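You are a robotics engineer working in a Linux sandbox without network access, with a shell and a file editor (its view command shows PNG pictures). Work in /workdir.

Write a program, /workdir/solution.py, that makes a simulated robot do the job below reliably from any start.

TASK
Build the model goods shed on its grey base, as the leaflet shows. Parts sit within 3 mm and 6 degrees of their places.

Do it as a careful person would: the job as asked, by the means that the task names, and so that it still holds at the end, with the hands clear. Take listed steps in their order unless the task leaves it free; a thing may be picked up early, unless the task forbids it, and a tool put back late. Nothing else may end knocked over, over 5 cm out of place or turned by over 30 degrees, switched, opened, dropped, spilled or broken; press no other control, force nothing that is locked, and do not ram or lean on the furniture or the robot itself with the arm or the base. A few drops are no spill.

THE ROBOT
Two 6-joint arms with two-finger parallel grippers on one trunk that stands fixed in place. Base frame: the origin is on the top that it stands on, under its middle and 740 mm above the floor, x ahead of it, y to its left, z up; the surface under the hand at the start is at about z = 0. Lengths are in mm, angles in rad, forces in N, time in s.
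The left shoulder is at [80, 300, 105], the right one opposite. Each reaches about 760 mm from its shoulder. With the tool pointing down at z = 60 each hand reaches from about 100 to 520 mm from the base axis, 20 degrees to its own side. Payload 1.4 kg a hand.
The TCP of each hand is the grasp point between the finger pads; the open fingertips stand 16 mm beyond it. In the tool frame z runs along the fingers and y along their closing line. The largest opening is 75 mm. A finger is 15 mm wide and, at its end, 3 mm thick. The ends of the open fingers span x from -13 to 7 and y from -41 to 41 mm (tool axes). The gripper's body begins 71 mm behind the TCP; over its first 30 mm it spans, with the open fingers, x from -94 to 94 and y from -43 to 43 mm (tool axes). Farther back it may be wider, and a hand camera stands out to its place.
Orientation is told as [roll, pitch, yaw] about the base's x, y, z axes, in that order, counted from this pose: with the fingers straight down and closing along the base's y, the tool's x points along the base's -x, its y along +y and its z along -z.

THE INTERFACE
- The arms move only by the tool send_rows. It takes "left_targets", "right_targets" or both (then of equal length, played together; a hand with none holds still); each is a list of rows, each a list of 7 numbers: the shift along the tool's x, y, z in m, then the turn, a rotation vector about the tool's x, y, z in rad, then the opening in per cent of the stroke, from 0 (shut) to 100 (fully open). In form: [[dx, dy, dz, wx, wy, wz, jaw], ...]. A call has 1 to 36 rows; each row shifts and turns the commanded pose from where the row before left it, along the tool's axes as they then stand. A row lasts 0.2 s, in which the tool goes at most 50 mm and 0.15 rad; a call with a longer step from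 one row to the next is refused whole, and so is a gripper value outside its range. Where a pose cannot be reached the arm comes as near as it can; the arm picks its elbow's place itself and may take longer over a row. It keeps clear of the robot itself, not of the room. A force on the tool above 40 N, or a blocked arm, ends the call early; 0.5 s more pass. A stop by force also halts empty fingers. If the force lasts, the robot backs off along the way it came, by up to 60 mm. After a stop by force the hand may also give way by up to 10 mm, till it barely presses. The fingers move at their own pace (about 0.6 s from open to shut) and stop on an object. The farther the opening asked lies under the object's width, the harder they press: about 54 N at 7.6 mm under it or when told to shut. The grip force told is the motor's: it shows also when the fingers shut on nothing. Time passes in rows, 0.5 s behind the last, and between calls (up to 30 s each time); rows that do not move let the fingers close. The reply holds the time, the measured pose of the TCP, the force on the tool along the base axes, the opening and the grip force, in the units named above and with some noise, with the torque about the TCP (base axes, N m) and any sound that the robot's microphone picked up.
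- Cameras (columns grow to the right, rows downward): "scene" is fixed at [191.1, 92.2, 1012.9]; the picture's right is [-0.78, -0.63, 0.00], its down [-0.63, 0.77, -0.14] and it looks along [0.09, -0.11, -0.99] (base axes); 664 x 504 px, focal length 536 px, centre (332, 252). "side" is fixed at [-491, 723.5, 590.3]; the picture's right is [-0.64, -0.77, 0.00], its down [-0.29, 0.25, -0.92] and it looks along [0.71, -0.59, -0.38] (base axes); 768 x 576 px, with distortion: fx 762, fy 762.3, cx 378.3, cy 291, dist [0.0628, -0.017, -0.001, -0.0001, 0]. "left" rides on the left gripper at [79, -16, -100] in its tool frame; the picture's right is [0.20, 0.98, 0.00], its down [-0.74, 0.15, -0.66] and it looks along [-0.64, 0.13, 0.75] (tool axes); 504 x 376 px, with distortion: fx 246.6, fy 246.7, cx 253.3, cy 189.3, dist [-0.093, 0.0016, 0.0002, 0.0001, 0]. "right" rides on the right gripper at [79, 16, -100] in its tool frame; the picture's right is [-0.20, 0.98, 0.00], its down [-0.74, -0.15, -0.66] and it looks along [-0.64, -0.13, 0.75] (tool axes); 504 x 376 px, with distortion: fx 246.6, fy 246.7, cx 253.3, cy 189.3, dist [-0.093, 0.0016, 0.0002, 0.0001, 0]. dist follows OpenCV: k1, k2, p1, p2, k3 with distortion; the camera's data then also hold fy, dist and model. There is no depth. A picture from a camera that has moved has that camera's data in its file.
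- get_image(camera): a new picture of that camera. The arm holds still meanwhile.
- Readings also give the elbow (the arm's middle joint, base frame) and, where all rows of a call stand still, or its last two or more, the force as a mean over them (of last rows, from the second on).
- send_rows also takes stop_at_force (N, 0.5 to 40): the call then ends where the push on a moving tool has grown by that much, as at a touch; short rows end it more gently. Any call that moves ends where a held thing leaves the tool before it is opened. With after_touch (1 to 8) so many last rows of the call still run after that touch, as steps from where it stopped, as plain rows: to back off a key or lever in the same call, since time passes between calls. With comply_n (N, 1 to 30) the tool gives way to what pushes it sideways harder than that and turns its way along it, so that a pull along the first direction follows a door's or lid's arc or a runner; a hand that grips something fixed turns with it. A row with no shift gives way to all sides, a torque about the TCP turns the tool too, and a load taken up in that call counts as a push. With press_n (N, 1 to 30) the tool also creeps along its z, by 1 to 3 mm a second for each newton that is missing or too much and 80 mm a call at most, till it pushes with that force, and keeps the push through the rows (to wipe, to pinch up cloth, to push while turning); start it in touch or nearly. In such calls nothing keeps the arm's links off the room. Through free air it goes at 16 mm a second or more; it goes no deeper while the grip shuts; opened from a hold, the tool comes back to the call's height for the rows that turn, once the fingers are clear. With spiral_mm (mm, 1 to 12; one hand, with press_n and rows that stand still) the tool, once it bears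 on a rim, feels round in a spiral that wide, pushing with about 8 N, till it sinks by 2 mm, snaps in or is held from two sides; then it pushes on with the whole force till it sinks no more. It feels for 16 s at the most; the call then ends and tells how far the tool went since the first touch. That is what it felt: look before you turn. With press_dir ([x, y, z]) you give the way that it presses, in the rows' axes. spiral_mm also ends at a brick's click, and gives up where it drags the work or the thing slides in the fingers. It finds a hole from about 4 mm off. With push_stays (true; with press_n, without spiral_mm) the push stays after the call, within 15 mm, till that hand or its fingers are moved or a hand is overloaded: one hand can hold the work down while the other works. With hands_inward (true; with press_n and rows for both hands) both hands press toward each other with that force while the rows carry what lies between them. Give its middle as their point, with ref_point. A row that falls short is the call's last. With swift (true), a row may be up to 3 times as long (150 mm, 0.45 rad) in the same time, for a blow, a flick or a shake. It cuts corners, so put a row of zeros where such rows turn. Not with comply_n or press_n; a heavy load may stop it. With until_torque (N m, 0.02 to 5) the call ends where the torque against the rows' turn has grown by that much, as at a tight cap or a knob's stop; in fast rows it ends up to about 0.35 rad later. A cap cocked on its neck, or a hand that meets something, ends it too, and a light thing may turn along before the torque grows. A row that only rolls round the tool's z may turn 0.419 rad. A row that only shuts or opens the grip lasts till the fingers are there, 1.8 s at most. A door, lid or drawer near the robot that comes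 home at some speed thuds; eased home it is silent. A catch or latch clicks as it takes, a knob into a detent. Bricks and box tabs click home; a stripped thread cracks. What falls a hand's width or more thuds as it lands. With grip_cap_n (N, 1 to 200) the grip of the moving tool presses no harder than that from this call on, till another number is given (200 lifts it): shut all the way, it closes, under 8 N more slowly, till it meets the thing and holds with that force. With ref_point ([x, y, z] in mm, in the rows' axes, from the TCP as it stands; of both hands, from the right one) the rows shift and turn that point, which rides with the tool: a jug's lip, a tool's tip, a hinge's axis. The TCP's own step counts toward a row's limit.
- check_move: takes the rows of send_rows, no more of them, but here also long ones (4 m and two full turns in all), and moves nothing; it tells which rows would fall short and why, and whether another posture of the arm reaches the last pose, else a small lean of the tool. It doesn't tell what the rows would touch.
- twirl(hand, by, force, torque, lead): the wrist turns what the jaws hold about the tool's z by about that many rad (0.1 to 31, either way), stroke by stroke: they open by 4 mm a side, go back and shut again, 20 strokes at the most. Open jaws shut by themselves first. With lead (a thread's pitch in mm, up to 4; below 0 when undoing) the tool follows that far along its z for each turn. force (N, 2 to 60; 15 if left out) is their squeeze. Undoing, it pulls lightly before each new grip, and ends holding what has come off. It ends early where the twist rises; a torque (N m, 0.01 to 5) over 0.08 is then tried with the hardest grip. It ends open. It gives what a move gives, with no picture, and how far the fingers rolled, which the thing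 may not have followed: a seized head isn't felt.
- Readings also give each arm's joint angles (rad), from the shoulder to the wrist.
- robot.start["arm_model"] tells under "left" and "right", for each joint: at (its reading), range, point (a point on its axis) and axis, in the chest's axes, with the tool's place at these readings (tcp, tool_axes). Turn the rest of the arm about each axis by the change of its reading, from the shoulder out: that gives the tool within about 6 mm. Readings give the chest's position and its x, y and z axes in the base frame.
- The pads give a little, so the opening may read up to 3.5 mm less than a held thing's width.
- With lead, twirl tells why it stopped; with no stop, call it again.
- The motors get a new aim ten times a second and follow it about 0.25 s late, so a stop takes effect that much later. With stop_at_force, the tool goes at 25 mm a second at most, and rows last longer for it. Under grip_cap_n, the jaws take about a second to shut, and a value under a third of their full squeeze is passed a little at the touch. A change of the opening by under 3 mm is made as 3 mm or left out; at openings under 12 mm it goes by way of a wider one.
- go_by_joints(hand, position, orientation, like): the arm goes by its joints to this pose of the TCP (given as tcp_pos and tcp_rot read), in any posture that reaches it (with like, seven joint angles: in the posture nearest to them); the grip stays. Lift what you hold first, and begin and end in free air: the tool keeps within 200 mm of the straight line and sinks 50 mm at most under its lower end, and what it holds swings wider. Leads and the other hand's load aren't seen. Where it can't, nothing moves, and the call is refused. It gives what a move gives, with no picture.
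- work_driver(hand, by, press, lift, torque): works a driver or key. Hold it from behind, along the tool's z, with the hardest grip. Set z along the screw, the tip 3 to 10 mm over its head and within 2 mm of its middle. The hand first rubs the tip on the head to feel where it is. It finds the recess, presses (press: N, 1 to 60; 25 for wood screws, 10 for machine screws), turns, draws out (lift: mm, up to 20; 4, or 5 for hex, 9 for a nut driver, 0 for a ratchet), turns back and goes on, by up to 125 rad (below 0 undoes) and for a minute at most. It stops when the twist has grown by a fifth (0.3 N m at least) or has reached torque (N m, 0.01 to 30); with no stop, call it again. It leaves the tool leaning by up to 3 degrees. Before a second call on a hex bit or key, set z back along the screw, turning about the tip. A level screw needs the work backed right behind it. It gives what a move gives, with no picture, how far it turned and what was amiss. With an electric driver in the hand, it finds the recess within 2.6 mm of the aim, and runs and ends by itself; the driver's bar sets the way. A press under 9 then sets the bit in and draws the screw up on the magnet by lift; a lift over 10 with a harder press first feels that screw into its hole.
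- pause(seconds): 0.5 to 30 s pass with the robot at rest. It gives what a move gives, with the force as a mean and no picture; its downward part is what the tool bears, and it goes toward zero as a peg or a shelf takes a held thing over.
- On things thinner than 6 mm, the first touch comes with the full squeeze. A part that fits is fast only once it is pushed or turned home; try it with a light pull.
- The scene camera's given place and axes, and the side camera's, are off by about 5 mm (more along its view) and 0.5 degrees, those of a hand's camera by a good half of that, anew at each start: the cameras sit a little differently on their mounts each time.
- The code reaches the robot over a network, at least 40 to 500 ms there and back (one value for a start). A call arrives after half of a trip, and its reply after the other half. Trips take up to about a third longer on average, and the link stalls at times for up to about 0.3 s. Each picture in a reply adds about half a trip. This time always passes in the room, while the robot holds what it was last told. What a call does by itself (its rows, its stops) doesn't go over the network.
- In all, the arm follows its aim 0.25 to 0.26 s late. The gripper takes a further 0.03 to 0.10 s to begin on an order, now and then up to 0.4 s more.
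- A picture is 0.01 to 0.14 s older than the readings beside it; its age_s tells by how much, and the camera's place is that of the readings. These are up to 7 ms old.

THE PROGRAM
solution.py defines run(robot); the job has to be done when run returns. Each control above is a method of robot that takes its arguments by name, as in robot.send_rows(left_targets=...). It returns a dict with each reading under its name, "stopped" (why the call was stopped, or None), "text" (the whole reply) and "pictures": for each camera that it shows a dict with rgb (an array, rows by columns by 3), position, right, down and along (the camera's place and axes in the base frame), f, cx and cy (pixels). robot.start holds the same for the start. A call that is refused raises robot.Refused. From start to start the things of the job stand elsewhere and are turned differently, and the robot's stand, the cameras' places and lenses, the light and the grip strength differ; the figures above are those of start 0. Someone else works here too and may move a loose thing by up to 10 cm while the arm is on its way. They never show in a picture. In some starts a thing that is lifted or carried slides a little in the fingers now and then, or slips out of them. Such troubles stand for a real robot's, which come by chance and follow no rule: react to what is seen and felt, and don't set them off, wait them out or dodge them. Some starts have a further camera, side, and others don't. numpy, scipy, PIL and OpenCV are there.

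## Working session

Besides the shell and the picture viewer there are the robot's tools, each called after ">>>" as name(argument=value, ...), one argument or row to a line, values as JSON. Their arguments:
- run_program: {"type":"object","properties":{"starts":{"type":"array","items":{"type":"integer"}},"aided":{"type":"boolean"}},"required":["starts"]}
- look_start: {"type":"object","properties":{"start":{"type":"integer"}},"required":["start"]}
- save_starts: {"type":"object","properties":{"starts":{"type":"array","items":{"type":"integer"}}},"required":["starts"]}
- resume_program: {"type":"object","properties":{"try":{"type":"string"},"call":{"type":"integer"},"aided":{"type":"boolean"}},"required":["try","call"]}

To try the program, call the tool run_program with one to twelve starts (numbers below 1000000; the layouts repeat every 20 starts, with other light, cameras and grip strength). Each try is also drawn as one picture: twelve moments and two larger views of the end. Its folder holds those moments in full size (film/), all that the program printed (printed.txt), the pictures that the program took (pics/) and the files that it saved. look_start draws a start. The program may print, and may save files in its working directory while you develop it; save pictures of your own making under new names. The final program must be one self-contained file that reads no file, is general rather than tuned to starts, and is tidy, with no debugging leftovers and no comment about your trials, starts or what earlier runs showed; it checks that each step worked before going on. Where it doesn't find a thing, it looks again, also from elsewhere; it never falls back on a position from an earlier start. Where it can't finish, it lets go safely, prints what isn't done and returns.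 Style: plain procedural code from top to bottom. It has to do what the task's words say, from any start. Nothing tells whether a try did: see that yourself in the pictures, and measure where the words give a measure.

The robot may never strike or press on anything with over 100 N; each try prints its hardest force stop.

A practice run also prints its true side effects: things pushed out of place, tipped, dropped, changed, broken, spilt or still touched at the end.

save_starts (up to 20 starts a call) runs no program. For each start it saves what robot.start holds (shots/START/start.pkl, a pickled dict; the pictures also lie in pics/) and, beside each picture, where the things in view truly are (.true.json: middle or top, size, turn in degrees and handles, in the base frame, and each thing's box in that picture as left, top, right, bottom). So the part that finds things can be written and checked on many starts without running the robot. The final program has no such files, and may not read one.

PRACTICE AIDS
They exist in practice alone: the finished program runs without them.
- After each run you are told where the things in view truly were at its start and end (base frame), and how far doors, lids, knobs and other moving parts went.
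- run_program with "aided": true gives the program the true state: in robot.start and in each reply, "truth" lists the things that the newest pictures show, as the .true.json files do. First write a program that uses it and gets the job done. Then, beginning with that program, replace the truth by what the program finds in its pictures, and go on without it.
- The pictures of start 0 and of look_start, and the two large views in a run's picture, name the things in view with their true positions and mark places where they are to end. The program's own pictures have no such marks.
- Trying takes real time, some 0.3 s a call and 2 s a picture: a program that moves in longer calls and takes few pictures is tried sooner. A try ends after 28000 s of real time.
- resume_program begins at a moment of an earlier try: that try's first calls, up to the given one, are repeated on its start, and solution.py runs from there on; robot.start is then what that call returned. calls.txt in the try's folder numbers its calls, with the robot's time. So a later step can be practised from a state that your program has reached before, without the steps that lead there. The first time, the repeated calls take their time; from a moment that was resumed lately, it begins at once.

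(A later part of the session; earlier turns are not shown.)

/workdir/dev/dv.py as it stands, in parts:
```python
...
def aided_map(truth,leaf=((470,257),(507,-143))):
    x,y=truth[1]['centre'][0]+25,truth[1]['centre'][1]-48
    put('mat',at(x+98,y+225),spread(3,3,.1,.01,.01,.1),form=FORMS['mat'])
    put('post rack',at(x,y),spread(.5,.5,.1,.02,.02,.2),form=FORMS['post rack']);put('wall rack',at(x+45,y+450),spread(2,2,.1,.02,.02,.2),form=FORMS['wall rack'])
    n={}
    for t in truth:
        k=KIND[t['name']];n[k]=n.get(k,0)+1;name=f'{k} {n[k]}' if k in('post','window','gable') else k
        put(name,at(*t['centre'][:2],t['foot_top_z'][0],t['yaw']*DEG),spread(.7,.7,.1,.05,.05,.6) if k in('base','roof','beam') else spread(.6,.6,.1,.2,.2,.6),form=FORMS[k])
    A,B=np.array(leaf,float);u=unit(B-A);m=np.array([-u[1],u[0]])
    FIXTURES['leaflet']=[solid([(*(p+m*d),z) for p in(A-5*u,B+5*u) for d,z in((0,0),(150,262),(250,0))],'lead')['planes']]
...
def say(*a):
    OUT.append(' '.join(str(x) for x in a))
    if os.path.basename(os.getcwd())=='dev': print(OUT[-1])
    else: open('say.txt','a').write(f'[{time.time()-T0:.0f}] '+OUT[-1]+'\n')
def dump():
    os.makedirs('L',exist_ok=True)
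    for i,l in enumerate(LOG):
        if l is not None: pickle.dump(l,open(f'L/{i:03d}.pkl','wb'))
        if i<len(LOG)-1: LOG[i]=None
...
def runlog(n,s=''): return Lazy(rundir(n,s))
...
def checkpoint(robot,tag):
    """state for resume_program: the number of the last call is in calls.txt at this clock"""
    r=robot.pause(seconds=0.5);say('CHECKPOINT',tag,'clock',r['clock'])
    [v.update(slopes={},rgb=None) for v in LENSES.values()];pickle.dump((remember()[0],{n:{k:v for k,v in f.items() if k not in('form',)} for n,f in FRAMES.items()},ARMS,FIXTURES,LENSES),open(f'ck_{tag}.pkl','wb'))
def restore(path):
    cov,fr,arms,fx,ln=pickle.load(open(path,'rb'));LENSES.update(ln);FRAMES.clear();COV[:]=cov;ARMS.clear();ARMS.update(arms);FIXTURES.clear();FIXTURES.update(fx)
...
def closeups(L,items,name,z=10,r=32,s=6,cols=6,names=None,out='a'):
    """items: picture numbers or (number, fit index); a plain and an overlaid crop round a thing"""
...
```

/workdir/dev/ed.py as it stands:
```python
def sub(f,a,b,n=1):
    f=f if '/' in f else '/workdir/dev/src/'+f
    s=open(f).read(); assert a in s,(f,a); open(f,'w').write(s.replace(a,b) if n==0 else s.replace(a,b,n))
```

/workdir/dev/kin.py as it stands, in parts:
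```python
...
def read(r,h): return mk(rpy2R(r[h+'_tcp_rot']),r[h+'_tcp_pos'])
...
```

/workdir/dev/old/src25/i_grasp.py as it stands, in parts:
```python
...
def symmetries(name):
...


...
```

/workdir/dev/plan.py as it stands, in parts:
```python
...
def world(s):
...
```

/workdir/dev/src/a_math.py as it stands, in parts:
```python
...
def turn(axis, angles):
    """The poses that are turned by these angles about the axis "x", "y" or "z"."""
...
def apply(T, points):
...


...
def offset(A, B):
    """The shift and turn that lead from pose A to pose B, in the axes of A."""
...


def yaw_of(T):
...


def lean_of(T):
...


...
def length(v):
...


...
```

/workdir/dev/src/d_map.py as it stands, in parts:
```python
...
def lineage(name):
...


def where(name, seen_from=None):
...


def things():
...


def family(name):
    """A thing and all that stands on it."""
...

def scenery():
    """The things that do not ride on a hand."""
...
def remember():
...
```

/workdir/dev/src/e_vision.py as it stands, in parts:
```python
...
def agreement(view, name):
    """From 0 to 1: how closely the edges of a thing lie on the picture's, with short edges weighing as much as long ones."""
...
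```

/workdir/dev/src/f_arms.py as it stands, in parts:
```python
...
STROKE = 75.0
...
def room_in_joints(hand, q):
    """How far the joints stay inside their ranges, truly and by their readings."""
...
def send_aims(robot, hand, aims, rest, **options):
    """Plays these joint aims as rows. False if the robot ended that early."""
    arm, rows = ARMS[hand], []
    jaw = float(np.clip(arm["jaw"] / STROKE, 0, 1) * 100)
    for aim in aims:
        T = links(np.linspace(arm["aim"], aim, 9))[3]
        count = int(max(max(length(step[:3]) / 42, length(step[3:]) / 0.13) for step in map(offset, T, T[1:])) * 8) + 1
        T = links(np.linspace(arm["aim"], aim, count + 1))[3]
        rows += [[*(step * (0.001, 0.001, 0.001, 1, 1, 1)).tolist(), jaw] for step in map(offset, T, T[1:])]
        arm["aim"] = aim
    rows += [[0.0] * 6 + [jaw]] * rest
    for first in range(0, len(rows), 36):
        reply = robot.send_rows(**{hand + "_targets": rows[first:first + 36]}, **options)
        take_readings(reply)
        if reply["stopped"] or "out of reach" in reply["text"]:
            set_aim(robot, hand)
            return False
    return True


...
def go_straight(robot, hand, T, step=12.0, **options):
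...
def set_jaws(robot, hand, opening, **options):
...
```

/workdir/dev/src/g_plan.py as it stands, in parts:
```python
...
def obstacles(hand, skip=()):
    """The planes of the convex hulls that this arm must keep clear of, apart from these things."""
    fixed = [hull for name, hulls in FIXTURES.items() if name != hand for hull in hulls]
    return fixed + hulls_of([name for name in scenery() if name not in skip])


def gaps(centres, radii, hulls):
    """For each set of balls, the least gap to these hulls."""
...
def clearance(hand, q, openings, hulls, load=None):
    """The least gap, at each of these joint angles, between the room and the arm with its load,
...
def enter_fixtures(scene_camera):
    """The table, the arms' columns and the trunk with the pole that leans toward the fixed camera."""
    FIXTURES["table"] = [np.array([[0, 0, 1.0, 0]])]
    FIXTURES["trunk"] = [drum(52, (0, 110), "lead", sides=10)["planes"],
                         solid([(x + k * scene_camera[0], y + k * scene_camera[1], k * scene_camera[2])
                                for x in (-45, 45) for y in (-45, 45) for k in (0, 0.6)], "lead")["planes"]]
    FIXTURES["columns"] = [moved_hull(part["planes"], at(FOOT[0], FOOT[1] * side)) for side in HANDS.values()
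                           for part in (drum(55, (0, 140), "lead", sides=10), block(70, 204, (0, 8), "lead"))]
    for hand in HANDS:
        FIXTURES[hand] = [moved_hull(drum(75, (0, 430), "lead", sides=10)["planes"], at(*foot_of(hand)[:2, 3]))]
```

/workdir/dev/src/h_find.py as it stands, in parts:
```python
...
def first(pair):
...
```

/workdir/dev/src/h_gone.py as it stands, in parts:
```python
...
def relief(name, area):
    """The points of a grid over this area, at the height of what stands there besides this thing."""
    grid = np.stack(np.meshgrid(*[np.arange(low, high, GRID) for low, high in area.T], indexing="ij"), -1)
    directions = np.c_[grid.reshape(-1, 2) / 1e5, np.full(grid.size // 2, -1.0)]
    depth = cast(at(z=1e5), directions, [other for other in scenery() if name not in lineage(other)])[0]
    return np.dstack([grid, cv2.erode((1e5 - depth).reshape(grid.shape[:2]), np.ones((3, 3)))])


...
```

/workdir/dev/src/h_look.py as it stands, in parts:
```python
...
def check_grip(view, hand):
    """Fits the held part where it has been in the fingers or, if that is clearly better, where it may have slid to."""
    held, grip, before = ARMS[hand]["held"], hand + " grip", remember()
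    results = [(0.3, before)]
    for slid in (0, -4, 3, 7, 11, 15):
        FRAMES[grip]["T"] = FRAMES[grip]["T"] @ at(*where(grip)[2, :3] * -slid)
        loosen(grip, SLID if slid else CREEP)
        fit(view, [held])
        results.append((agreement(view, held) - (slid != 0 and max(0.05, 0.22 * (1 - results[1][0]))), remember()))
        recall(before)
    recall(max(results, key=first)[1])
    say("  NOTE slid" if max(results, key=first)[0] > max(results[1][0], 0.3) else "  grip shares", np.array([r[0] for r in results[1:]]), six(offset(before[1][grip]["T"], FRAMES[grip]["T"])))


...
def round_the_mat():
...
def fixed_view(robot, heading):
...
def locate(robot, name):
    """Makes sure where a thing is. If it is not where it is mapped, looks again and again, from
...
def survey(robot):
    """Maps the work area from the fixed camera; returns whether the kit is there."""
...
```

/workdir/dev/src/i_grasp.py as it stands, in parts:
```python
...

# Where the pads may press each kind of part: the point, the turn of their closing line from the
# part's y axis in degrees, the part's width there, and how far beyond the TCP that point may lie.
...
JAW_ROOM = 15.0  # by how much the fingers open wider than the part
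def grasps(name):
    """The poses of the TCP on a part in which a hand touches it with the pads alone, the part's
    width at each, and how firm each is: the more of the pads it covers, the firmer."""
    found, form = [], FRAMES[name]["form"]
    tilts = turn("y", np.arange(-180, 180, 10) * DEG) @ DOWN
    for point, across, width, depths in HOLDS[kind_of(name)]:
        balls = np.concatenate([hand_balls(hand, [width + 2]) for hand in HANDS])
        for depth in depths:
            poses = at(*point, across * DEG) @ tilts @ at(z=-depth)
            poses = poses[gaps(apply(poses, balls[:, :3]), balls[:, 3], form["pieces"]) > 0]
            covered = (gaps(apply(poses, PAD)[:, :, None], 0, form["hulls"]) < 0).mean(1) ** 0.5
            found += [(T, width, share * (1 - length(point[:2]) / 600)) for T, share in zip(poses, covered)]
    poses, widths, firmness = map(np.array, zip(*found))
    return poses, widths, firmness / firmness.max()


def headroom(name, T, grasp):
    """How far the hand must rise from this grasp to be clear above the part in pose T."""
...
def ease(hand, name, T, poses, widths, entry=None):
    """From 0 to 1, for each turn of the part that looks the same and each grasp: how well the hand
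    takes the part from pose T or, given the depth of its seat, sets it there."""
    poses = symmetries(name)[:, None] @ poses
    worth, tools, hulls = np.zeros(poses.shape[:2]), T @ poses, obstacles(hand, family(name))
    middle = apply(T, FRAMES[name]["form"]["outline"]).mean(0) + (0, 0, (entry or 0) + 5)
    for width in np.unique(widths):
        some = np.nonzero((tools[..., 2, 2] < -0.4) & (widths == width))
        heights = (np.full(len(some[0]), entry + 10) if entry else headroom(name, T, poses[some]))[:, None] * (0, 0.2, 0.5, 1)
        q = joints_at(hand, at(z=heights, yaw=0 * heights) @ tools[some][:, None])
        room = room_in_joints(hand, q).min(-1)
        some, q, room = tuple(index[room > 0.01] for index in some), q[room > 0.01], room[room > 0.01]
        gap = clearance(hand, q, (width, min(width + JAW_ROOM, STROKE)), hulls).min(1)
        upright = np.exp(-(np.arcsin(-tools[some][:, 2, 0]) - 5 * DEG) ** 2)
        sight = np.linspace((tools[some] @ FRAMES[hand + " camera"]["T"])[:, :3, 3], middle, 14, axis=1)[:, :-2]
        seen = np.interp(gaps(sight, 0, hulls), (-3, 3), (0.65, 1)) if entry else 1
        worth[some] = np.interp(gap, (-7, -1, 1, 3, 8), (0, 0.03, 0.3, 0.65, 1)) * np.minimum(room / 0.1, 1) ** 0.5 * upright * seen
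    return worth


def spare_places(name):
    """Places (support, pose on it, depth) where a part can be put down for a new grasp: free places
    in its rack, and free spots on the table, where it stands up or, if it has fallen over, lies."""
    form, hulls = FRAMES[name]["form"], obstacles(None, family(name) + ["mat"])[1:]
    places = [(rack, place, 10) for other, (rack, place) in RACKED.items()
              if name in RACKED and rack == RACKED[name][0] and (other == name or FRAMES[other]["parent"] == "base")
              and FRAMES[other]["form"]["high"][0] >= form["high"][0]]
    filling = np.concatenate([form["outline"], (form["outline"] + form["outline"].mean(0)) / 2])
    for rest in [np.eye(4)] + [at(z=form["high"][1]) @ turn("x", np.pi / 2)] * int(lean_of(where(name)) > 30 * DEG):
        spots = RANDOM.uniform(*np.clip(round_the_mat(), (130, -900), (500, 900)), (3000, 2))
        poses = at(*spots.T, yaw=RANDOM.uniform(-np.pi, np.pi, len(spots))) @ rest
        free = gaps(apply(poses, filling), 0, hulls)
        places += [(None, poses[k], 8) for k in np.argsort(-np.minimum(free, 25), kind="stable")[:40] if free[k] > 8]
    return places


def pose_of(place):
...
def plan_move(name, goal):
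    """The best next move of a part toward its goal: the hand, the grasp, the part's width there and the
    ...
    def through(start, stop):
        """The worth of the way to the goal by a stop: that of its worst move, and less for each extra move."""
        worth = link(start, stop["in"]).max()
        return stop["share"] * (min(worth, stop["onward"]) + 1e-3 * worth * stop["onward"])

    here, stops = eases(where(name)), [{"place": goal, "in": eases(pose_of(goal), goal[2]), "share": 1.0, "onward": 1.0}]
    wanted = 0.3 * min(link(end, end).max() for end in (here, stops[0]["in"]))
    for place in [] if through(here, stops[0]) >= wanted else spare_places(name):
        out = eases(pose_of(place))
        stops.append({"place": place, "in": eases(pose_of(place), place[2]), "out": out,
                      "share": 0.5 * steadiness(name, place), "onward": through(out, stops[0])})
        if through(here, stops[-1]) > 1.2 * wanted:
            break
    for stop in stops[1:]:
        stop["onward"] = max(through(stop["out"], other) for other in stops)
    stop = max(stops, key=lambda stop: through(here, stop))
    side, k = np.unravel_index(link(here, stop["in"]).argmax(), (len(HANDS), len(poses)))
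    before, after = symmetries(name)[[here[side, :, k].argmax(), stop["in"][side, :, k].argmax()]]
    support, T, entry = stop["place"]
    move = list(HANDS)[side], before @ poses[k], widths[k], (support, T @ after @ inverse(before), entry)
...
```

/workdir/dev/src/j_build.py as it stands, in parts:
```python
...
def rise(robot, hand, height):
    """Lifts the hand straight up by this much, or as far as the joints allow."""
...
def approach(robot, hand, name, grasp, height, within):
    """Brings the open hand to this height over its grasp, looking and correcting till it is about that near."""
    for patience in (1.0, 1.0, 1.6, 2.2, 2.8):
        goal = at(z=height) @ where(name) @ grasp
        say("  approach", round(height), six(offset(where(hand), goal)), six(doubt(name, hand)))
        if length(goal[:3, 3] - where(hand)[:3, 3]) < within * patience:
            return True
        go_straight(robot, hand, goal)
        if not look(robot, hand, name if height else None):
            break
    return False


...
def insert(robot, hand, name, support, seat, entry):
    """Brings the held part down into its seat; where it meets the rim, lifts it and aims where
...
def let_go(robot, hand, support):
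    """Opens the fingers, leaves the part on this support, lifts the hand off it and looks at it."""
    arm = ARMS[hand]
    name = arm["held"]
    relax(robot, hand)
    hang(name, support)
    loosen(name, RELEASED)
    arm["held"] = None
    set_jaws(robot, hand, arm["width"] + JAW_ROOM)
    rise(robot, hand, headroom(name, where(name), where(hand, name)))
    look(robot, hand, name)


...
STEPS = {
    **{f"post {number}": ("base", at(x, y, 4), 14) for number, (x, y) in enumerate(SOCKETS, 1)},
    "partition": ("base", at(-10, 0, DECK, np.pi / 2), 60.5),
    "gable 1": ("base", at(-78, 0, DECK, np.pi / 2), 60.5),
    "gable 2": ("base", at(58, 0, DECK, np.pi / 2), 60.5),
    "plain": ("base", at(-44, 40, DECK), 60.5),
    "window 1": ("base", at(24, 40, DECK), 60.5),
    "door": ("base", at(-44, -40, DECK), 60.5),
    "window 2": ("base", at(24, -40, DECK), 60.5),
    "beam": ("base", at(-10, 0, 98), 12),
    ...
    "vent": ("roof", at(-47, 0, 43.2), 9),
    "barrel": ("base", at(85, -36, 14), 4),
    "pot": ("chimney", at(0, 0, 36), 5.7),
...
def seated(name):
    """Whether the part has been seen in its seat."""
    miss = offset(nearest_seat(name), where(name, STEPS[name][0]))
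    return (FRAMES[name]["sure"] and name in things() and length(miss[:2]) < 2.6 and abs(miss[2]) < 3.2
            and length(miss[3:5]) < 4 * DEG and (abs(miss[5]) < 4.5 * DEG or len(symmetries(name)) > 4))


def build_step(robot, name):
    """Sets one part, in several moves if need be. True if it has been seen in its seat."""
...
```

```bash
cd /workdir/dev; for d in 025_start1006 024_start161; do sed -n '/CHECKPOINT 15/,$p' ../runs/$d/say.txt | grep -e lowered -e seated | cut -c1-130 | head -12; done;  sed -n '/CHECKPOINT 13/,$p' ../runs/026_start1029/say.txt | grep -e lowered -e seated -e seen | grep -v barrel | cut -c1-150; export OMP_NUM_THREADS=1; python - <<'EOF'
from dv import *
L=runlog(26,'1029');n=len(L)
idx=[i for i in range(n-30,n) if any(a['held']=='barrel' for a in L[i]['arms'].values())];print(idx,n)
closeups(L,[idx[1],idx[2],idx[2]+1,idx[-1]+1],'barrel',z=12,r=40,s=4,cols=4)
EOF
```

```text
[791]   lowered, by readings [-0.22 -1.04  0.3   0.09  0.   -0.24] [0. 0.]
[798]   seated? chimney True [-0.38  0.07  0.83  0.29 -0.26 -0.08] [0.48 0.29 0.56 0.41 0.54 0.75]
[822]   lowered, by readings [-0.41 -0.36  0.24  0.18 -0.02 -0.11] [0. 0.]
[829]   seated? vent True [ 0.21 -0.51  0.25  0.08  0.11 -0.23] [1.25 0.63 1.1  1.13 1.04 1.33]
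[860]   lowered, by readings [ 0.23  0.62 -1.76  0.34 -0.05 -0.02] [0. 0.]
[868]   seated? barrel True [ 0.82 -0.96 -1.62 -1.35 -0.79 -0.4 ] [0.59 1.39 0.34 0.67 0.6  1.54]
[893]   lowered, by readings [-2.28  0.73  3.05  0.56 -0.4   0.28] [0. 0.]
[906]   lowered, by readings [-2.3   1.    3.45  0.49 -0.28  0.13] [0. 0.]
[918]   lowered, by readings [-1.59  2.47  3.08  0.63 -0.74  0.4 ] [0. 0.]
[930]   lowered, by readings [-1.99 -0.96  3.33  0.01 -0.62  0.33] [0. 0.]
[943]   lowered, by readings [-1.93 -1.35  4.09  0.15 -0.8   0.05] [0. 0.]
[957]   lowered, by readings [-2.09 -1.25  3.71 -0.11 -0.54 -0.04] [0. 0.]
[763]   lowered, by readings [ 0.3  -0.64  8.87  0.99 -1.   -0.2 ] [0. 0.]
[776]   lowered, by readings [-0.65  0.36  1.65  0.42 -0.11  0.05] [0. 0.]
[783]   seated? chimney True [-0.55 -0.29  0.89  0.53  0.32  0.2 ] [0.26 0.46 0.36 0.35 0.36 0.68]
[810]   lowered, by readings [ 0.42 -0.59  0.32 -0.08 -0.06  0.16] [0. 0.]
[817]   seated? vent True [ 0.37 -0.44  0.18  0.33  0.14 -0.42] [0.44 0.88 0.93 1.04 1.05 1.  ]
[843]   lowered, by readings [ 0.02 -0.59 -1.52 -0.14  0.04 -0.14] [0. 0.]
[850]   seated? barrel False [-0.23 -0.8  -1.6  -0.34  0.18 -0.1 ] [1.   1.08 1.28 1.25 1.25 1.28]
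[856]   seated? barrel True [-0.14 -0.38 -0.95 -0.28 -0.45 -0.08] [1.38 0.35 0.3  0.65 0.59 1.56]
[883]   lowered, by readings [ 1.01 -2.02  5.74  0.34  0.12  0.13] [0. 0.]
[894]   lowered, by readings [ 0.1  -1.43  5.3   0.24  0.22  0.07] [0. 0.]
[904]   lowered, by readings [-0.35 -0.35  5.92  0.72  0.4  -0.12] [0. 0.]
[915]   lowered, by readings [-0.89 -1.27  6.5   0.5   0.25  0.32] [0. 0.]
[746]   seated? beam False [ 275.59 -270.29  -97.85   -0.04    0.02  -38.81] [0.47 0.67 0.3  0.09 0.07 0.1 ]
[766]   seated? beam False [ 277.08 -271.51  -97.95   -0.05    0.01  -38.59] [0.44 0.89 0.4  0.1  0.08 0.18]
[791]   seen True [ 2.09 -2.05 43.67  0.1  -0.08  0.19] [0.52 0.25 0.7 ] grip [-0.9   0.06 -0.53 -0.07  0.13 -0.25]
[796]   seen True [ 0.71 -2.45 19.06  0.13 -0.24 -0.37] [0.48 0.23 0.71] grip [-0.94  0.05 -0.6  -0.08  0.13 -0.28]
[800]   lowered, by readings [ 0.53 -0.75  4.23 -0.04 -0.07 -0.28] [0. 0.]
[802]   seen True [-1.04 -0.83  5.17 -0.06  0.3  -0.3 ] [0.64 0.21 1.09] grip [ 0.16  0.04 -1.74 -0.08  0.51 -0.25]
[805]   lowered, by readings [-1.03 -0.59  0.24  0.14 -0.15 -0.18] [0. 0.]
[807]   seen True [-1.4  -0.59  0.11  0.22 -0.09 -0.12] [0.49 0.21 0.93] grip [ 0.26  0.03 -1.86 -0.09  0.61 -0.24]
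[814]   seated? beam True [-1.46 -0.7   0.52  0.42  0.07 -0.54] [0.67 0.32 1.37 1.15 0.97 0.22]
[847]   seen True [ 1.58 -1.6  35.25 -1.03 -1.    0.5 ] [0.3  0.22 0.36] grip [ 0.04 -0.01  0.63  0.06 -0.06 -0.04]
[853]   seen True [ 0.78 -0.24 16.28 -0.21 -0.28  0.17] [0.25 0.18 0.31] grip [-0.   -0.01  0.59  0.06 -0.05 -0.03]
[857]   lowered, by readings [ 0.59  0.65  2.65 -0.14 -0.29  0.03] [0. 0.]
[860]   seen True [ 0.08  0.71  2.6  -0.2  -0.24 -0.01] [0.26 0.22 0.33] grip [ 0.01 -0.01  0.6   0.07 -0.06 -0.02]
[867]   seated? roof True [-0.09 -0.52  0.27 -0.31  0.06 -0.09] [0.26 0.22 0.39 0.18 0.14 0.14]
[896]   seen True [ 3.34 -0.95 40.39  0.28 -2.16 -0.24] [0.58 0.26 0.45] grip [-0.49 -0.03 -0.11  0.02 -2.38 -0.01]
[901]   seen True [-0.46  0.11 13.06 -0.1  -0.13  0.08] [0.44 0.2  0.33] grip [-0.53 -0.04 -0.13  0.06 -2.4  -0.01]
[906]   lowered, by readings [-0.35 -0.01  3.85  0.1  -0.32 -0.04] [0. 0.]
[907]   seen True [ 0.04  0.26  4.01  0.1  -0.27  0.14] [0.48 0.21 0.33] grip [-0.51 -0.04 -0.18  0.07 -2.42 -0.01]
[912]   lowered, by readings [ 0.64  0.87  0.85  0.35 -0.5   0.21] [0. 0.]
[913]   seen True [ 0.51  0.5   0.83  0.23 -0.52  0.12] [0.48 0.2  0.31] grip [-0.51 -0.04 -0.19  0.07 -2.41 -0.01]
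[921]   seated? chimney True [-0.55 -0.86  1.14 -1.25 -1.04 -0.45] [0.62 0.31 0.57 0.4  0.49 0.73]
[953]   seen True [-0.34 -1.78 35.82  0.35 -0.11 -0.35] [1.38 0.25 0.83] grip [ 0.4  -0.01  1.96 -0.04 -0.38  0.04]
[957]   seen True [ 0.13 -1.21 13.19  0.09  0.13 -0.1 ] [1.21 0.22 0.74] grip [ 0.32 -0.01  2.   -0.01 -0.35  0.04]
[962]   lowered, by readings [-0.27 -0.45  3.67 -0.27 -0.29  0.06] [0. 0.]
[964]   seen True [ 0.26 -0.3   4.17 -0.24 -0.2  -0.04] [1.22 0.24 0.77] grip [ 0.32 -0.01  1.98 -0.01 -0.34  0.04]
[969]   lowered, by readings [ 0.41 -0.17 -0.21 -0.39 -0.45  0.02] [0. 0.]
[970]   seen True [ 0.32 -0.17  0.01 -0.46 -0.5   0.05] [1.22 0.24 0.78] grip [ 0.31 -0.01  1.98 -0.01 -0.35  0.04]
[978]   seated? vent True [ 0.45 -0.72 -0.25 -0.33 -0.35 -0.34] [1.55 0.63 1.18 1.16 1.19 1.35]
[1012]   seen True [-1.04  0.27 30.11 -0.38 -2.37 -0.31] [0.49 0.27 1.  ] grip [-0.45  0.07 -0.13 -0.02  3.05  0.02]
[1016]   seen True [-0.91  1.75  5.45  0.63  0.11 -0.19] [0.48 0.26 0.82] grip [-0.62  0.06  0.02 -0.02  3.13  0.01]
[1020]   lowered, by readings [ 0.85  0.16 -3.13 -0.27 -0.27 -0.06] [0. 0.]
[1021]   seen True [ 0.88  0.09 -3.11 -0.3  -0.3   0.02] [0.49 0.27 0.71] grip [-0.66  0.04  0.26 -0.02  3.18 -0.01]
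[1051]   seen True [-0.67 -0.4  35.44 -0.94  0.11 -0.23] [0.68 0.35 0.76] grip [-0.13  0.03  0.21 -0.01  0.39  0.02]
[1055]   seen True [ 1.75 -0.16  9.84 -0.56 -0.77  0.15] [0.35 0.24 0.7 ] grip [-0.01  0.02  0.23 -0.02  1.2  -0.  ]
[1059]   lowered, by readings [-0.13 -0.59 -3.44  0.03  0.07  0.1 ] [0. 0.]
[1061]   seen True [-0.15 -0.65 -3.49  0.01  0.1   0.1 ] [0.38 0.25 0.65] grip [ 0.04 -0.01  0.08 -0.01  1.23 -0.03]
[1093]   seen True [ 1.3   1.88 35.06  0.37  0.54  0.06] [0.47 0.23 0.41] grip [ 1.77  0.06 -0.43 -0.09  0.05  0.04]
[1097]   seen True [ 1.02 -0.79 12.94  0.16 -0.28 -0.02] [0.47 0.17 0.45] grip [ 1.71  0.08 -0.4  -0.12  0.03  0.05]
[1102]   lowered, by readings [-0.39 -0.78 -0.29  0.1  -0.47  0.08] [0. 0.]
[1104]   seen True [ 0.09 -0.72 -0.37  0.14 -0.54  0.14] [0.47 0.17 0.46] grip [ 1.71  0.08 -0.4  -0.12  0.03  0.05]
[1112]   seated? pot True [-0.49 -0.47 -0.32 -0.02 -0.48  0.07] [1.13 0.35 0.88 1.06 1.27 1.57]
[171, 172, 173, 177, 178, 179] 189
```

View /workdir/v/a.png

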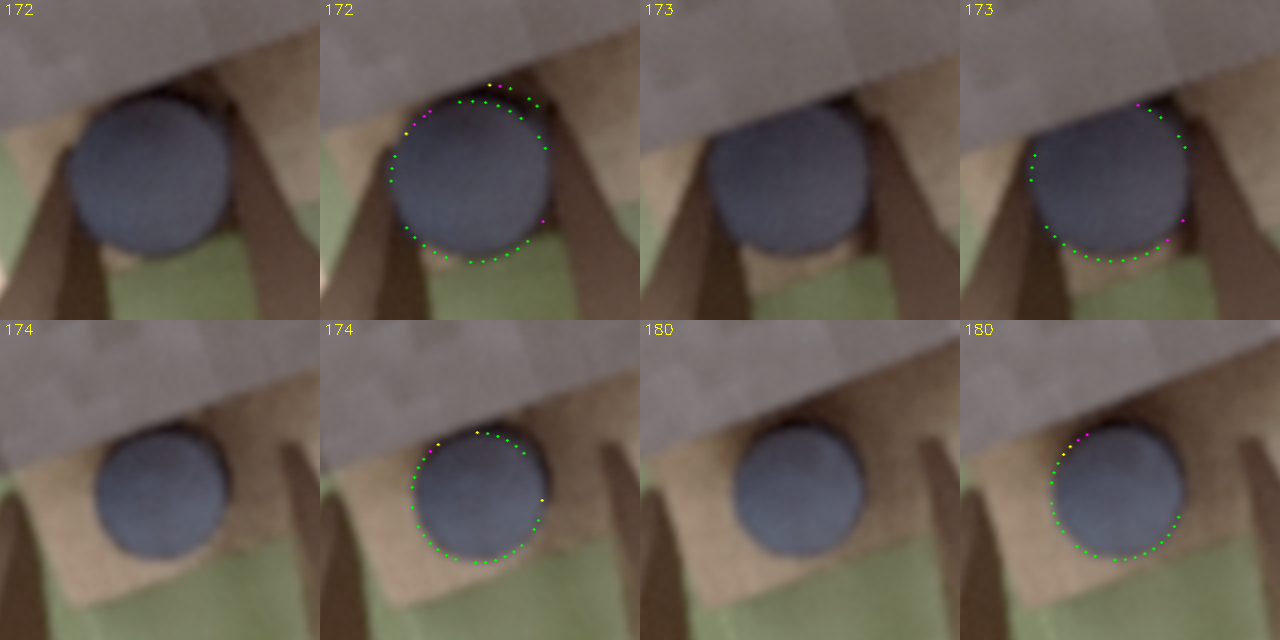

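```bash
cd /workdir/dev; export OMP_NUM_THREADS=1; cat > /tmp/e1.py <<'EOF'
from ed import sub
sub('j_build.py','"barrel": ("base", at(85, -36, 14), 4),','"barrel": ("base", at(85, -36, 12.2), 5.8),')
sub('j_build.py','abs(miss[2]) < 3.2','-5 < miss[2] < 3.2')
sub('j_build.py','for patience in (1.0, 1.0, 1.6, 2.2, 2.8):','for patience in (1.0, 1.2, 1.7, 2.3, 3.0):')
sub('j_build.py','''        go_straight(robot, hand, goal)
''','''        go_straight(robot, hand, goal, free=height > 0)
''')
sub('j_build.py','''    set_jaws(robot, hand, arm["width"] + JAW_ROOM)
    rise(robot, hand, headroom(''','''    set_jaws(robot, hand, arm["width"] + JAW_ROOM)
    if abs(where(hand)[2, 1]) > 0.5:
        go_straight(robot, hand, where(hand) @ at(z=-40), free=False)
    rise(robot, hand, headroom(''')
sub('j_build.py','''    """Opens the fingers, leaves the part on this support, lifts the hand off it and looks at it."""''',
'''    """Opens the fingers, leaves the part on this support, lifts the hand off it and looks at it.
    A finger that lies under the part is drawn out first."""''')
sub('h_gone.py','''[other for other in scenery() if name not in lineage(other)])[0]''','''[other for other in scenery() if not {name, "leaflet"} & set(lineage(other))])[0]''')
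sub('h_look.py','''        results.append((agreement(view, held) - (slid != 0 and max(0.05, 0.22 * (1 - results[1][0]))), remember()))
''','''        if not slid:
            results.append((agreement(view, held), remember()))
        elif length(offset(before[1][grip]["T"], FRAMES[grip]["T"])[:3]) > 2.8:
            results.append((agreement(view, held) - max(0.05, 0.22 * (1 - results[1][0])), remember()))
''')
s=open('src/i_grasp.py').read()
a=s.index('# Where the pads');b=s.index('PAD =')
s=s[:a]+'''# Where the pads may press each kind of part: the point, the turn that takes the part's y axis to
# their closing line, the part's width there, and how far beyond the TCP that point may lie.
ON_Y, ON_X, ON_MINUS_Y = turn("z", np.array([0, 90, 180]) * DEG)
PANEL_EDGES = [((0, 0, z), ON_X, 58.8, (12, 15, 18)) for z in (30, 45)]
PANEL_HOLDS = [((x, 0, z), ON_Y, 5.5, (0, 8)) for x in (-8, 0, 8) for z in (44, 48, 53)] + PANEL_EDGES
GABLE_HOLDS = ([((x, 0, z), ON_Y, 5.5, (0,)) for x in (-8, 0, 8) for z in (42, 54, 66)]
               + [((0, 0, z), ON_X, 70.8, (12, 15, 18)) for z in (35, 55)])
HOLDS = {
    "post": [((0, 0, 57), ON_Y, 16, (0, 9, 12)), ((0, 0, 45), ON_Y, 16, (9, 12))],
    "plain": PANEL_HOLDS, "window": PANEL_HOLDS, "gable": GABLE_HOLDS, "partition": GABLE_HOLDS,
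    "door": [((x, 0, z), ON_Y, width, depths) for x in (-8, 0, 8) for z, width, depths in ((45, 11.4, (0, 8)), (55, 5.5, (9,)))] + PANEL_EDGES,
    "beam": [((x, 0, 7.5), way, width, (9.5, 11.5, 13.5)) for x in (-68, -42, -34, -26, 26, 34, 42, 68)
             for way, width in ((ON_Y, 10), (turn("x", 90 * DEG), 15))],
    "roof": [((50, 0, 46), ON_MINUS_Y, 27.8, (5, 8)), ((-47, 0, 46), ON_Y, 21.8, (6.5, 9)),
             *[((x, 0, 46), ON_MINUS_Y if x > 0 else ON_Y, 12, (9, 11)) for x in (-25, -10, 10, 25)],
             *[((x, 46 * side, 8.6), turn("x", 55 * side * DEG) @ way, 4, (8,))
               for x in (-35, 0, 35) for side in (-1, 1) for way in (ON_Y, ON_MINUS_Y)]],
    "chimney": [((0, 0, 36), ON_Y, 21.8, (-8, 0, 7, 10))],
    "vent": [((0, 0, 23), way, width, (0, 4, 9, 12)) for way, width in ((ON_Y, 17), (ON_X, 24.8))],
    "barrel": [((x, 0, 22), ON_Y, 21.4, (0, 5, 9)) for x in (-2.5, 0, 2.5)],
    "pot": [((0, 0, 19), ON_Y, 13.3, (3, 6, 9)), ((0, 0, 14), ON_Y, 13.3, (11, 13))],
}
# A fallen part is laid down flat for a new grasp, but these two are let go leaning by so many degrees, so far
# above the table, and then tip upright.
TIPS = {"beam": (27, 9), "roof": (40, 3)}
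'''+s[b:]
open('src/i_grasp.py','w').write(s)
sub('i_grasp.py','for point, across, width, depths in','for point, way, width, depths in')
sub('i_grasp.py','at(*point, across * DEG) @ tilts','at(*point) @ way @ tilts')
sub('i_grasp.py','np.nonzero((tools[..., 2, 2] < -0.4) & (widths == width))','np.nonzero((tools[..., 2, 2] < 0.05) & (np.abs(tools[..., 2, 0]) < 0.92) & (widths == width))')
sub('i_grasp.py','''    for rest in [np.eye(4)] + [at(z=form["high"][1]) @ turn("x", np.pi / 2)] * int(lean_of(where(name)) > 30 * DEG):
        spots = RANDOM.uniform(*np.clip(round_the_mat(), (130, -900), (500, 900)), (3000, 2))
        poses = at(*spots.T, yaw=RANDOM.uniform(-np.pi, np.pi, len(spots))) @ rest
''','''    for lean, height in [(0, 0)] + [TIPS.get(name, (90, 0))] * int(lean_of(where(name)) > 30 * DEG):
        spots = RANDOM.uniform(*np.clip(round_the_mat(), (130, -900), (500, 900)), (3000, 2))
        poses = at(*spots.T, yaw=RANDOM.uniform(-np.pi, np.pi, len(spots))) @ turn("x", RANDOM.choice((-lean, lean), len(spots)) * DEG)
        poses[:, 2, 3] = height - apply(poses[0], form["outline"])[:, 2].min()
''')
EOF
PYTHONPATH=. python /tmp/e1.py; cat > plan2.py <<'EOF'
from plan import *
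W=[0]
def s2(*a):
    if a[0]=='STEP': W[0]=a[3]
dv.say=s2;rng=np.random.default_rng(int(sys.argv[1]))
for name in sys.argv[2:]:
  out=[];t=time.time()
  for rep in range(6):
    s=int(rng.integers(20));world(s);goal=STEPS[name]
    for n,g in STEPS.items():
        if n==name: break
        put(n,g[1],np.zeros((6,6)),g[0])
    A,B=where(name)[:2,3],pose_of(goal)[:2,3];form=FRAMES[name]['form'];hulls=obstacles(None,[name,'mat'])[1:]
    while True:
        p=A+(B-A)*rng.random()+rng.normal(0,50,2);T=at(*p,yaw=rng.uniform(-3.14,3.14))@turn('x',rng.choice([-1,1])*(131 if name=='roof' else 90)*DEG)
        P=form['skin'][:,:3];T[2,3]=.7-apply(T,P)[:,2].min()
        if gaps(apply(T,P),0,hulls)>0: break
    put(name,T,np.zeros((6,6)));o=f'{s}:'
    for k in range(4):
        m=plan_move(name,goal)
        if not m: o+='*';break
        h,g,wd,pl=m;o+=f"{h[0]}{round(np.arcsin(-(where(name)@g)[2,0])/DEG/10):d}/{W[0]:.2f}"
        put(name,pl[1],np.zeros((6,6)),pl[0])
        if pl[0]==goal[0]: break
        o+='>'+('R' if pl[0] else 'L' if lean_of(pl[1])>1 else 'T' if lean_of(pl[1])>.2 else 'U')+'>'
        if name in TIPS and .2<lean_of(pl[1]): put(name,at(*pl[1][:2,3],yaw=yaw_of(pl[1])),np.zeros((6,6)))
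    out.append(o)
  print(name,'  '.join(out),round(time.time()-t),flush=True)
EOF
(python plan2.py 1 'post 2' 'post 6' 'gable 1' plain beam > a.txt 2>&1 &); python plan2.py 2 door roof chimney vent barrel pot > b.txt 2>&1; sleep 45; cat a.txt b.txt
```

```text
Still running in the background as job /tmp/bash_jobs.1000/d401c3eff23f (pid 2913).
```

```bash
cd /workdir/dev; cat a.txt b.txt
```

```text
post 2 9:r1/0.11>L>r-3/0.22  10:r0/0.01>L>r-3/0.22  19:r-1/0.11>L>r-3/0.22  10:r-2/0.11>L>r-3/0.22  12:r-4/0.20  16:r1/0.10>L>l-4/0.21 23
post 6 10:r0/0.07>L>r3/0.14  9:r0/0.11>L>r-3/0.22  17:r0/0.11>L>r-3/0.22  19:r1/0.08>L>r-3/0.22  18:r2/0.01>L>r-3/0.22  14:r1/0.09>L>l-3/0.18 30
gable 1 9:r5/0.01>U>r-1/0.19>U>r1/0.99  14:l-4/0.02>R>l1/0.99  10:l-4/0.02>R>l1/0.99  15:l-1/0.00>L>l-4/0.02>R>l1/0.99  4:l1/0.01>L>l-3/0.02>R>l1/0.99  9:r4/0.01>U>r1/0.98 62
plain 16:l1/0.01>L>l-3/0.02>R>l2/0.64  4:r4/0.01>U>r0/0.16>U>r2/0.64  10:r0/0.01>L>r-3/0.01>R>l2/0.64  15:l0/0.01>L>l-4/0.02>R>l3/0.58  5:l0/0.01>L>l-4/0.02>R>r3/0.51  1:l4/0.01>U>r2/0.64 137
beam 2:r0/0.06>T>r1/0.39  1:l-1/0.04>T>l1/0.42  18:r0/0.06>T>r1/0.42  3:l2/0.03>T>r0/0.43  17:r-3/0.00>T>r1/0.42  5:l0/0.06>T>r1/0.42 137
door 16:l1/0.03>L>l-4/0.07>R>l1/0.62  7:r5/0.08>R>l1/0.62  12:r-3/0.05>R>r1/0.62  19:r1/0.04>L>l-3/0.07>R>l1/0.62  11:*  19:r0/0.04>L>l-3/0.07>R>l1/0.62 60
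roof 8:r5/0.09>T>r1/0.75  6:*  3:l4/0.18>T>r1/0.36>U>r1/0.75  17:r4/0.17>T>r1/0.75  13:r6/0.09>T>r1/0.36>U>r1/0.75  19:r5/0.12>T>r1/0.75 20
chimney 1:r0/0.12>L>r-3/0.25  18:r1/0.12>L>l-3/0.25  4:r0/0.12>L>r-3/0.25  8:r0/0.12>L>r-3/0.25  6:r4/0.22  1:l3/0.12>L>r-3/0.25 19
vent 19:r-3/0.17  5:r1/0.10>L>r-3/0.20  18:r0/0.10>L>r-4/0.20  4:r-4/0.17  5:r0/0.10>L>l-4/0.20  10:r4/0.16 13
```

```bash
cd /workdir/dev; kill -- -$(cat /tmp/bash_jobs.1000/d401c3eff23f/pid); export OMP_NUM_THREADS=1; cat > /tmp/e1.py <<'EOF'
from ed import sub
sub('f_arms.py','''    """The planes of the convex hulls that this arm must keep clear of, apart from these things."""
''','''    """The planes of the convex hulls that this arm must keep clear of, apart from these things. The table comes first."""
''')
sub('f_arms.py','if name not in skip])','if name not in ("mat", *skip)])')
sub('f_arms.py','[np.array([[0, 0, 1.0, 0]])]','[np.array([[0, 0, 1.0, -0.5]])]')
sub('i_grasp.py','obstacles(None, family(name) + ["mat"])[1:]','obstacles(None, family(name))[1:]')
sub('i_grasp.py','''        some = np.nonzero((tools[..., 2, 2] < 0.05) & (np.abs(tools[..., 2, 0]) < 0.92) & (widths == width))
''','''        some = np.nonzero(downward & (widths == width))
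''')
sub('i_grasp.py','''    for width in np.unique(widths):
''','''    downward = (tools[..., 2, 2] < 0.05) & (np.abs(tools[..., 2, 0]) < 0.92) & (np.abs(tools[..., 2, 1]) < (2 if name in TIPS else 0.45))
    for width in np.unique(widths):
''')
sub('i_grasp.py','''        gap = clearance(hand, q, (width, min(width + JAW_ROOM, STROKE)), hulls).min(1)
''','''        openings = width, min(width + JAW_ROOM, STROKE)
        clear = np.interp(clearance(hand, q, openings, hulls[1:]).min(1), (-7, -1, 1, 3, 8), (0, 0.03, 0.3, 0.65, 1))
        clear *= np.interp(clearance(hand, q[:, 0], openings, hulls[:1]), (-2.5, -1, 1, 5), (0, 0.4, 0.75, 1))
''')
sub('i_grasp.py','''worth[some] = np.interp(gap, (-7, -1, 1, 3, 8), (0, 0.03, 0.3, 0.65, 1)) * np.minimum''','''worth[some] = clear * np.minimum''')
sub('i_grasp.py','''kind="stable")[:40] if free[k] > 8]''','''kind="stable")[:count] if free[k] > 8]''')
sub('i_grasp.py','''        free = gaps(apply(poses, filling), 0, hulls)
''','''        free, count = gaps(apply(poses, filling), 0, hulls), 40 if lean else 5 + 50 // len(symmetries(name))
''')
sub('i_grasp.py','''        return stop["share"] * (min(worth, stop["onward"]) + 1e-3 * worth * stop["onward"])''','''        return stop["share"] * min(worth, stop["onward"]) * max(worth, stop["onward"]) ** 0.2''')
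sub('i_grasp.py','''        if through(here, stops[-1]) > 1.2 * wanted:''','''        if through(here, stops[-1]) > 1.4 * wanted:''')
EOF
PYTHONPATH=. python /tmp/e1.py; (timeout 500 python plan2.py 1 'post 2' 'gable 1' plain beam > a.txt 2>&1 &); timeout 500 python plan2.py 2 door roof pot barrel > b.txt 2>&1; sleep 20; cat a.txt b.txt
```

```text
post 2 9:r1/0.11>L>r-3/0.22  10:r0/0.01>L>r-3/0.22  19:r-1/0.11>L>r-3/0.22  10:r-2/0.11>L>r-3/0.22  12:r-4/0.20  16:r1/0.10>L>l-4/0.21 25
gable 1 10:*  8:l0/0.01>L>l-4/0.02>R>l1/0.99  6:l4/0.02>U>r2/0.91  13:r1/0.01>L>l-3/0.02>R>l1/0.99  7:r-4/0.01>U>l1/0.99  5:r3/0.01>U>r3/0.80 56
plain 8:r2/0.01>L>l-4/0.02>R>l2/0.64  17:l3/0.01>L>l-4/0.02>R>l2/0.64  8:l0/0.01>L>l-3/0.02>R>l2/0.64  7:r4/0.01>U>l2/0.64  16:l0/0.01>L>l-4/0.02>R>l2/0.64  0:l-1/0.01>L>r1/0.01>L>l-3/0.01>R>r3/0.51 166
beam 13:r1/0.02>T>l1/0.39  14:l0/0.04>T>r1/0.38  17:l0/0.05>T>r1/0.42  14:l2/0.03>T>r1/0.42  8:l-1/0.05>T>l1/0.42  5:r4/0.01>T>r1/0.42 128
door 16:l1/0.03>L>l-4/0.07>R>l1/0.62  7:r5/0.08>R>l1/0.62  12:r-3/0.05>R>r1/0.62  19:r1/0.04>L>l-3/0.07>R>l1/0.62  11:*  19:r0/0.04>L>l-3/0.07>R>l1/0.62 64
roof 8:r5/0.09>T>r1/0.75  6:*  3:l4/0.18>T>r1/0.36>U>r1/0.75  17:r4/0.17>T>r1/0.75  13:r6/0.09>T>r1/0.36>U>r1/0.75  19:r5/0.12>T>r1/0.75 22
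pot 1:r0/0.01>L>r0/0.03>L>l-3/0.06  11:l0/0.03>L>l-3/0.06  1:r0/0.03>L>r-3/0.06  7:r-3/0.06  6:r0/0.03>L>r-3/0.06  2:l-3/0.03 172Traceback (most recent call last):
  File "/tmp/e1.py", line 2, in <module>
    sub('f_arms.py','''    """The planes of the convex hulls that this arm must keep clear of, apart from these things."""
    ~~~^^^^^^^^^^^^^^^^^^^^^^^^^^^^^^^^^^^^^^^^^^^^^^^^^^^^^^^^^^^^^^^^^^^^^^^^^^^^^^^^^^^^^^^^^^^^^^^^^^^^^^^^^^^^^^^^^^^
    ''','''    """The planes of the convex hulls that this arm must keep clear of, apart from these things. The table comes first."""
    ^^^^^^^^^^^^^^^^^^^^^^^^^^^^^^^^^^^^^^^^^^^^^^^^^^^^^^^^^^^^^^^^^^^^^^^^^^^^^^^^^^^^^^^^^^^^^^^^^^^^^^^^^^^^^^^^^^^^^^^^^^^^^^^^^
    ''')
    ^^^^
  File "/workdir/dev/ed.py", line 3, in sub
    s=open(f).read(); assert a in s,(f,a); open(f,'w').write(s.replace(a,b) if n==0 else s.replace(a,b,n))
                             ^^^^^^
AssertionError: ('/workdir/dev/src/f_arms.py', '    """The planes of the convex hulls that this arm must keep clear of, apart from these things."""\n')
```

```bash
cd /workdir/dev; grep -n -A4 'def obstacles' src/*.py; grep -n 'FIXTURES\["table"\]' src/*.py; wc -l src/*.py
```

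```text
src/g_plan.py:42:def obstacles(hand, skip=()):
src/g_plan.py-43-    """The planes of the convex hulls that this arm must keep clear of, apart from these things."""
src/g_plan.py-44-    fixed = [hull for name, hulls in FIXTURES.items() if name != hand for hull in hulls]
src/g_plan.py-45-    return fixed + hulls_of([name for name in scenery() if name not in skip])
src/g_plan.py-46-
src/g_plan.py:129:    FIXTURES["table"] = [np.array([[0, 0, 1.0, 0]])]
   85 src/a_math.py
  127 src/b_shapes.py
  112 src/c_parts.py
  103 src/d_map.py
  243 src/e_vision.py
  211 src/f_arms.py
  136 src/g_plan.py
  110 src/h_find.py
   89 src/h_gone.py
  251 src/h_look.py
  144 src/i_grasp.py
  206 src/j_build.py
   12 src/k_run.py
 1829 total
```

```bash
cd /workdir/dev; export OMP_NUM_THREADS=1; sed -i "s/sub('f_arms.py'/sub('g_plan.py'/" /tmp/e1.py; cat >> /tmp/e1.py <<'EOF'
s=open('src/i_grasp.py').read()
a=s.index('        room = room_in_joints(hand, q).min(-1)');b=s.index('        upright = ')
s=s[:a]+'''        openings = width, min(width + JAW_ROOM, STROKE)
        clear = np.interp(room_in_joints(hand, q).min(-1), (0.01, 0.02, 0.05, 0.1), (0, 0.45, 0.7, 1))
        clear[clear > 0] *= np.interp(clearance(hand, q[clear > 0, 0], openings, hulls[:1]), (-2.5, -1, 1, 5), (0, 0.4, 0.75, 1))
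        clear[clear > 0] *= np.interp(clearance(hand, q[clear > 0], openings, hulls[1:]).min(1), (-7, -1, 1, 3, 8), (0, 0.03, 0.3, 0.65, 1))
'''+s[b:]
open('src/i_grasp.py','w').write(s)
sub('i_grasp.py','clear * np.minimum(room / 0.1, 1) ** 0.5 * upright * seen','clear * upright * seen')
EOF
PYTHONPATH=. python /tmp/e1.py; (timeout 500 python plan2.py 1 'post 2' 'gable 1' plain beam > a.txt 2>&1 &); timeout 500 python plan2.py 2 door roof pot barrel > b.txt 2>&1; sleep 20; cat a.txt b.txt
```

```text
post 2 9:r1/0.12>L>r-4/0.27  10:r0/0.00>L>r-3/0.25  19:r-1/0.11>L>r-4/0.26  10:r-2/0.10>L>r-4/0.27  12:r5/0.28  16:r1/0.11>L>l-4/0.25 11
gable 1 10:*  8:l1/0.02>L>l-3/0.04>R>l1/0.99  6:l4/0.02>U>r2/0.91  13:r1/0.01>L>l-3/0.03>R>l1/0.99  7:r4/0.02>U>l1/0.99  5:r3/0.02>U>r3/0.79 38
plain 8:r1/0.01>L>l-3/0.04>R>l2/0.64  17:l3/0.01>L>l-3/0.04>R>l2/0.64  8:l0/0.01>L>l-3/0.04>R>l2/0.64  7:r4/0.02>U>l2/0.64  16:l0/0.00>L>r4/0.02>U>r2/0.64  0:l4/0.00>L>r4/0.02>U>r2/0.64 94
door 16:l1/0.03>L>l-4/0.08>R>l1/0.62  7:r5/0.09>R>l1/0.62  12:r-3/0.06>R>r1/0.62  19:r1/0.03>L>l-3/0.07>R>l1/0.62  11:*  19:r-1/0.03>L>r-4/0.08>R>l1/0.62 45
roof 8:r5/0.06>T>r1/0.75  6:*  3:l4/0.15>T>r1/0.34>U>r1/0.75  17:r4/0.14>T>r1/0.75  13:r6/0.07>T>r1/0.34>U>r1/0.75  19:r5/0.10>T>r1/0.75 27
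pot 1:r0/0.00>L>r-4/0.12  11:l-1/0.05>L>l-4/0.12  1:l2/0.04>L>r-4/0.12  7:l3/0.07  6:r0/0.05>L>r-4/0.12  2:l3/0.07 31
barrel 6:r-3/0.11  15:r-3/0.13  16:r1/0.02>L>r-4/0.07>U>r0/0.18  10:r-1/0.00>L>r4/0.17  4:r-1/0.14>L>r-4/0.32  10:l1/0.06>L>r5/0.21 59
```

```bash
cd /workdir/dev; cat > main_drop.py <<'EOF'
import sys; sys.path.insert(0,'/workdir/dev')
from dv import *
import dv
RESUME=None
PLANS={0:['post 1','post 3','post 5'],1:['post 2','post 4','post 6'],2:['partition','gable 2','plain'],3:['gable 1','window 1','door'],4:['beam','chimney','roof'],5:['vent','barrel','pot'],6:['roof','beam'],7:['window 2'],8:['pot','chimney','barrel','vent']}
ARMED=[]
class Dropper:
    """opens the jaws once on the way"""
    def __init__(s,r): s.r=r;s.rng=np.random.default_rng(int(os.getcwd().split('start')[-1]))
    def __getattr__(s,k): return getattr(s.r,k)
    def send_rows(s,**k):
        for h in HANDS:
            rows=k.get(h+'_targets')
            if rows and ARMS[h]['held'] in ARMED and len(rows)>=12 and ARMS[h].setdefault('calls',0)>=0:
                ARMS[h]['calls']+=1
                if ARMS[h]['calls']>1 or abs(sum(r[5] for r in rows))>.1:
                    ARMS[h]['calls']=0;ARMED.clear();j=int(s.rng.integers(2,len(rows)-7));rows=rows[:j+2];say('NOTE DROP TEST',ARMS[h]['held'],j)
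                    for r in rows[j:]: r[6]=min(100,(ARMS[h]['width']+14)/.75)
                    r=s.r.send_rows(**{h+'_targets':rows+[[0]*6+[rows[-1][6]]]*2+[[0]*7]*5});r['stopped']='test';return r
        return s.r.send_rows(**k)
def run(robot):
  robot=Dropper(robot);drops=PLANS[int(os.getcwd().split('start')[-1])//1000%10]
  try:
    k0=0
    if RESUME: restore(RESUME[0]);k0=RESUME[1]
    else:
      survey(robot)
      for name in ("post rack","wall rack","base","roof","beam","chimney","barrel","vent","pot"): locate(robot,name)
    names=drops if drops[0] in LOOSE else list(STEPS)[:list(STEPS).index(drops[-1])+1]
    for k,name in list(enumerate(names))[k0:]:
        checkpoint(robot,k);ARMED[:]=[name] if name in drops else []
        if name in LOOSE:
            for pl in sorted(spare_places(name),key=lambda p:length(p[1][:2,3]-where('base')[:2,3])):
                m=plan_move(name,pl)
                if length(pl[1][:2,3]-where(name)[:2,3])>100 and m and length(m[3][1][:3,3]-pl[1][:3,3])<1: STEPS[name]=pl;break
        if not build_step(robot,name): say('NOTE FAILED',name)
    fixed_view(robot,2.3)
  finally: dump()
EOF
cp main_drop.py ../solution.py; rm -rf ../runs/0{02,03,04,05,06,07,08,09,10,13,14,15,16,17,18,19,20,21,22,23}_*/L; df -h /workdir | tail -1
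```

```text
/dev/vda        252G  3.8G   78G   5% /
```

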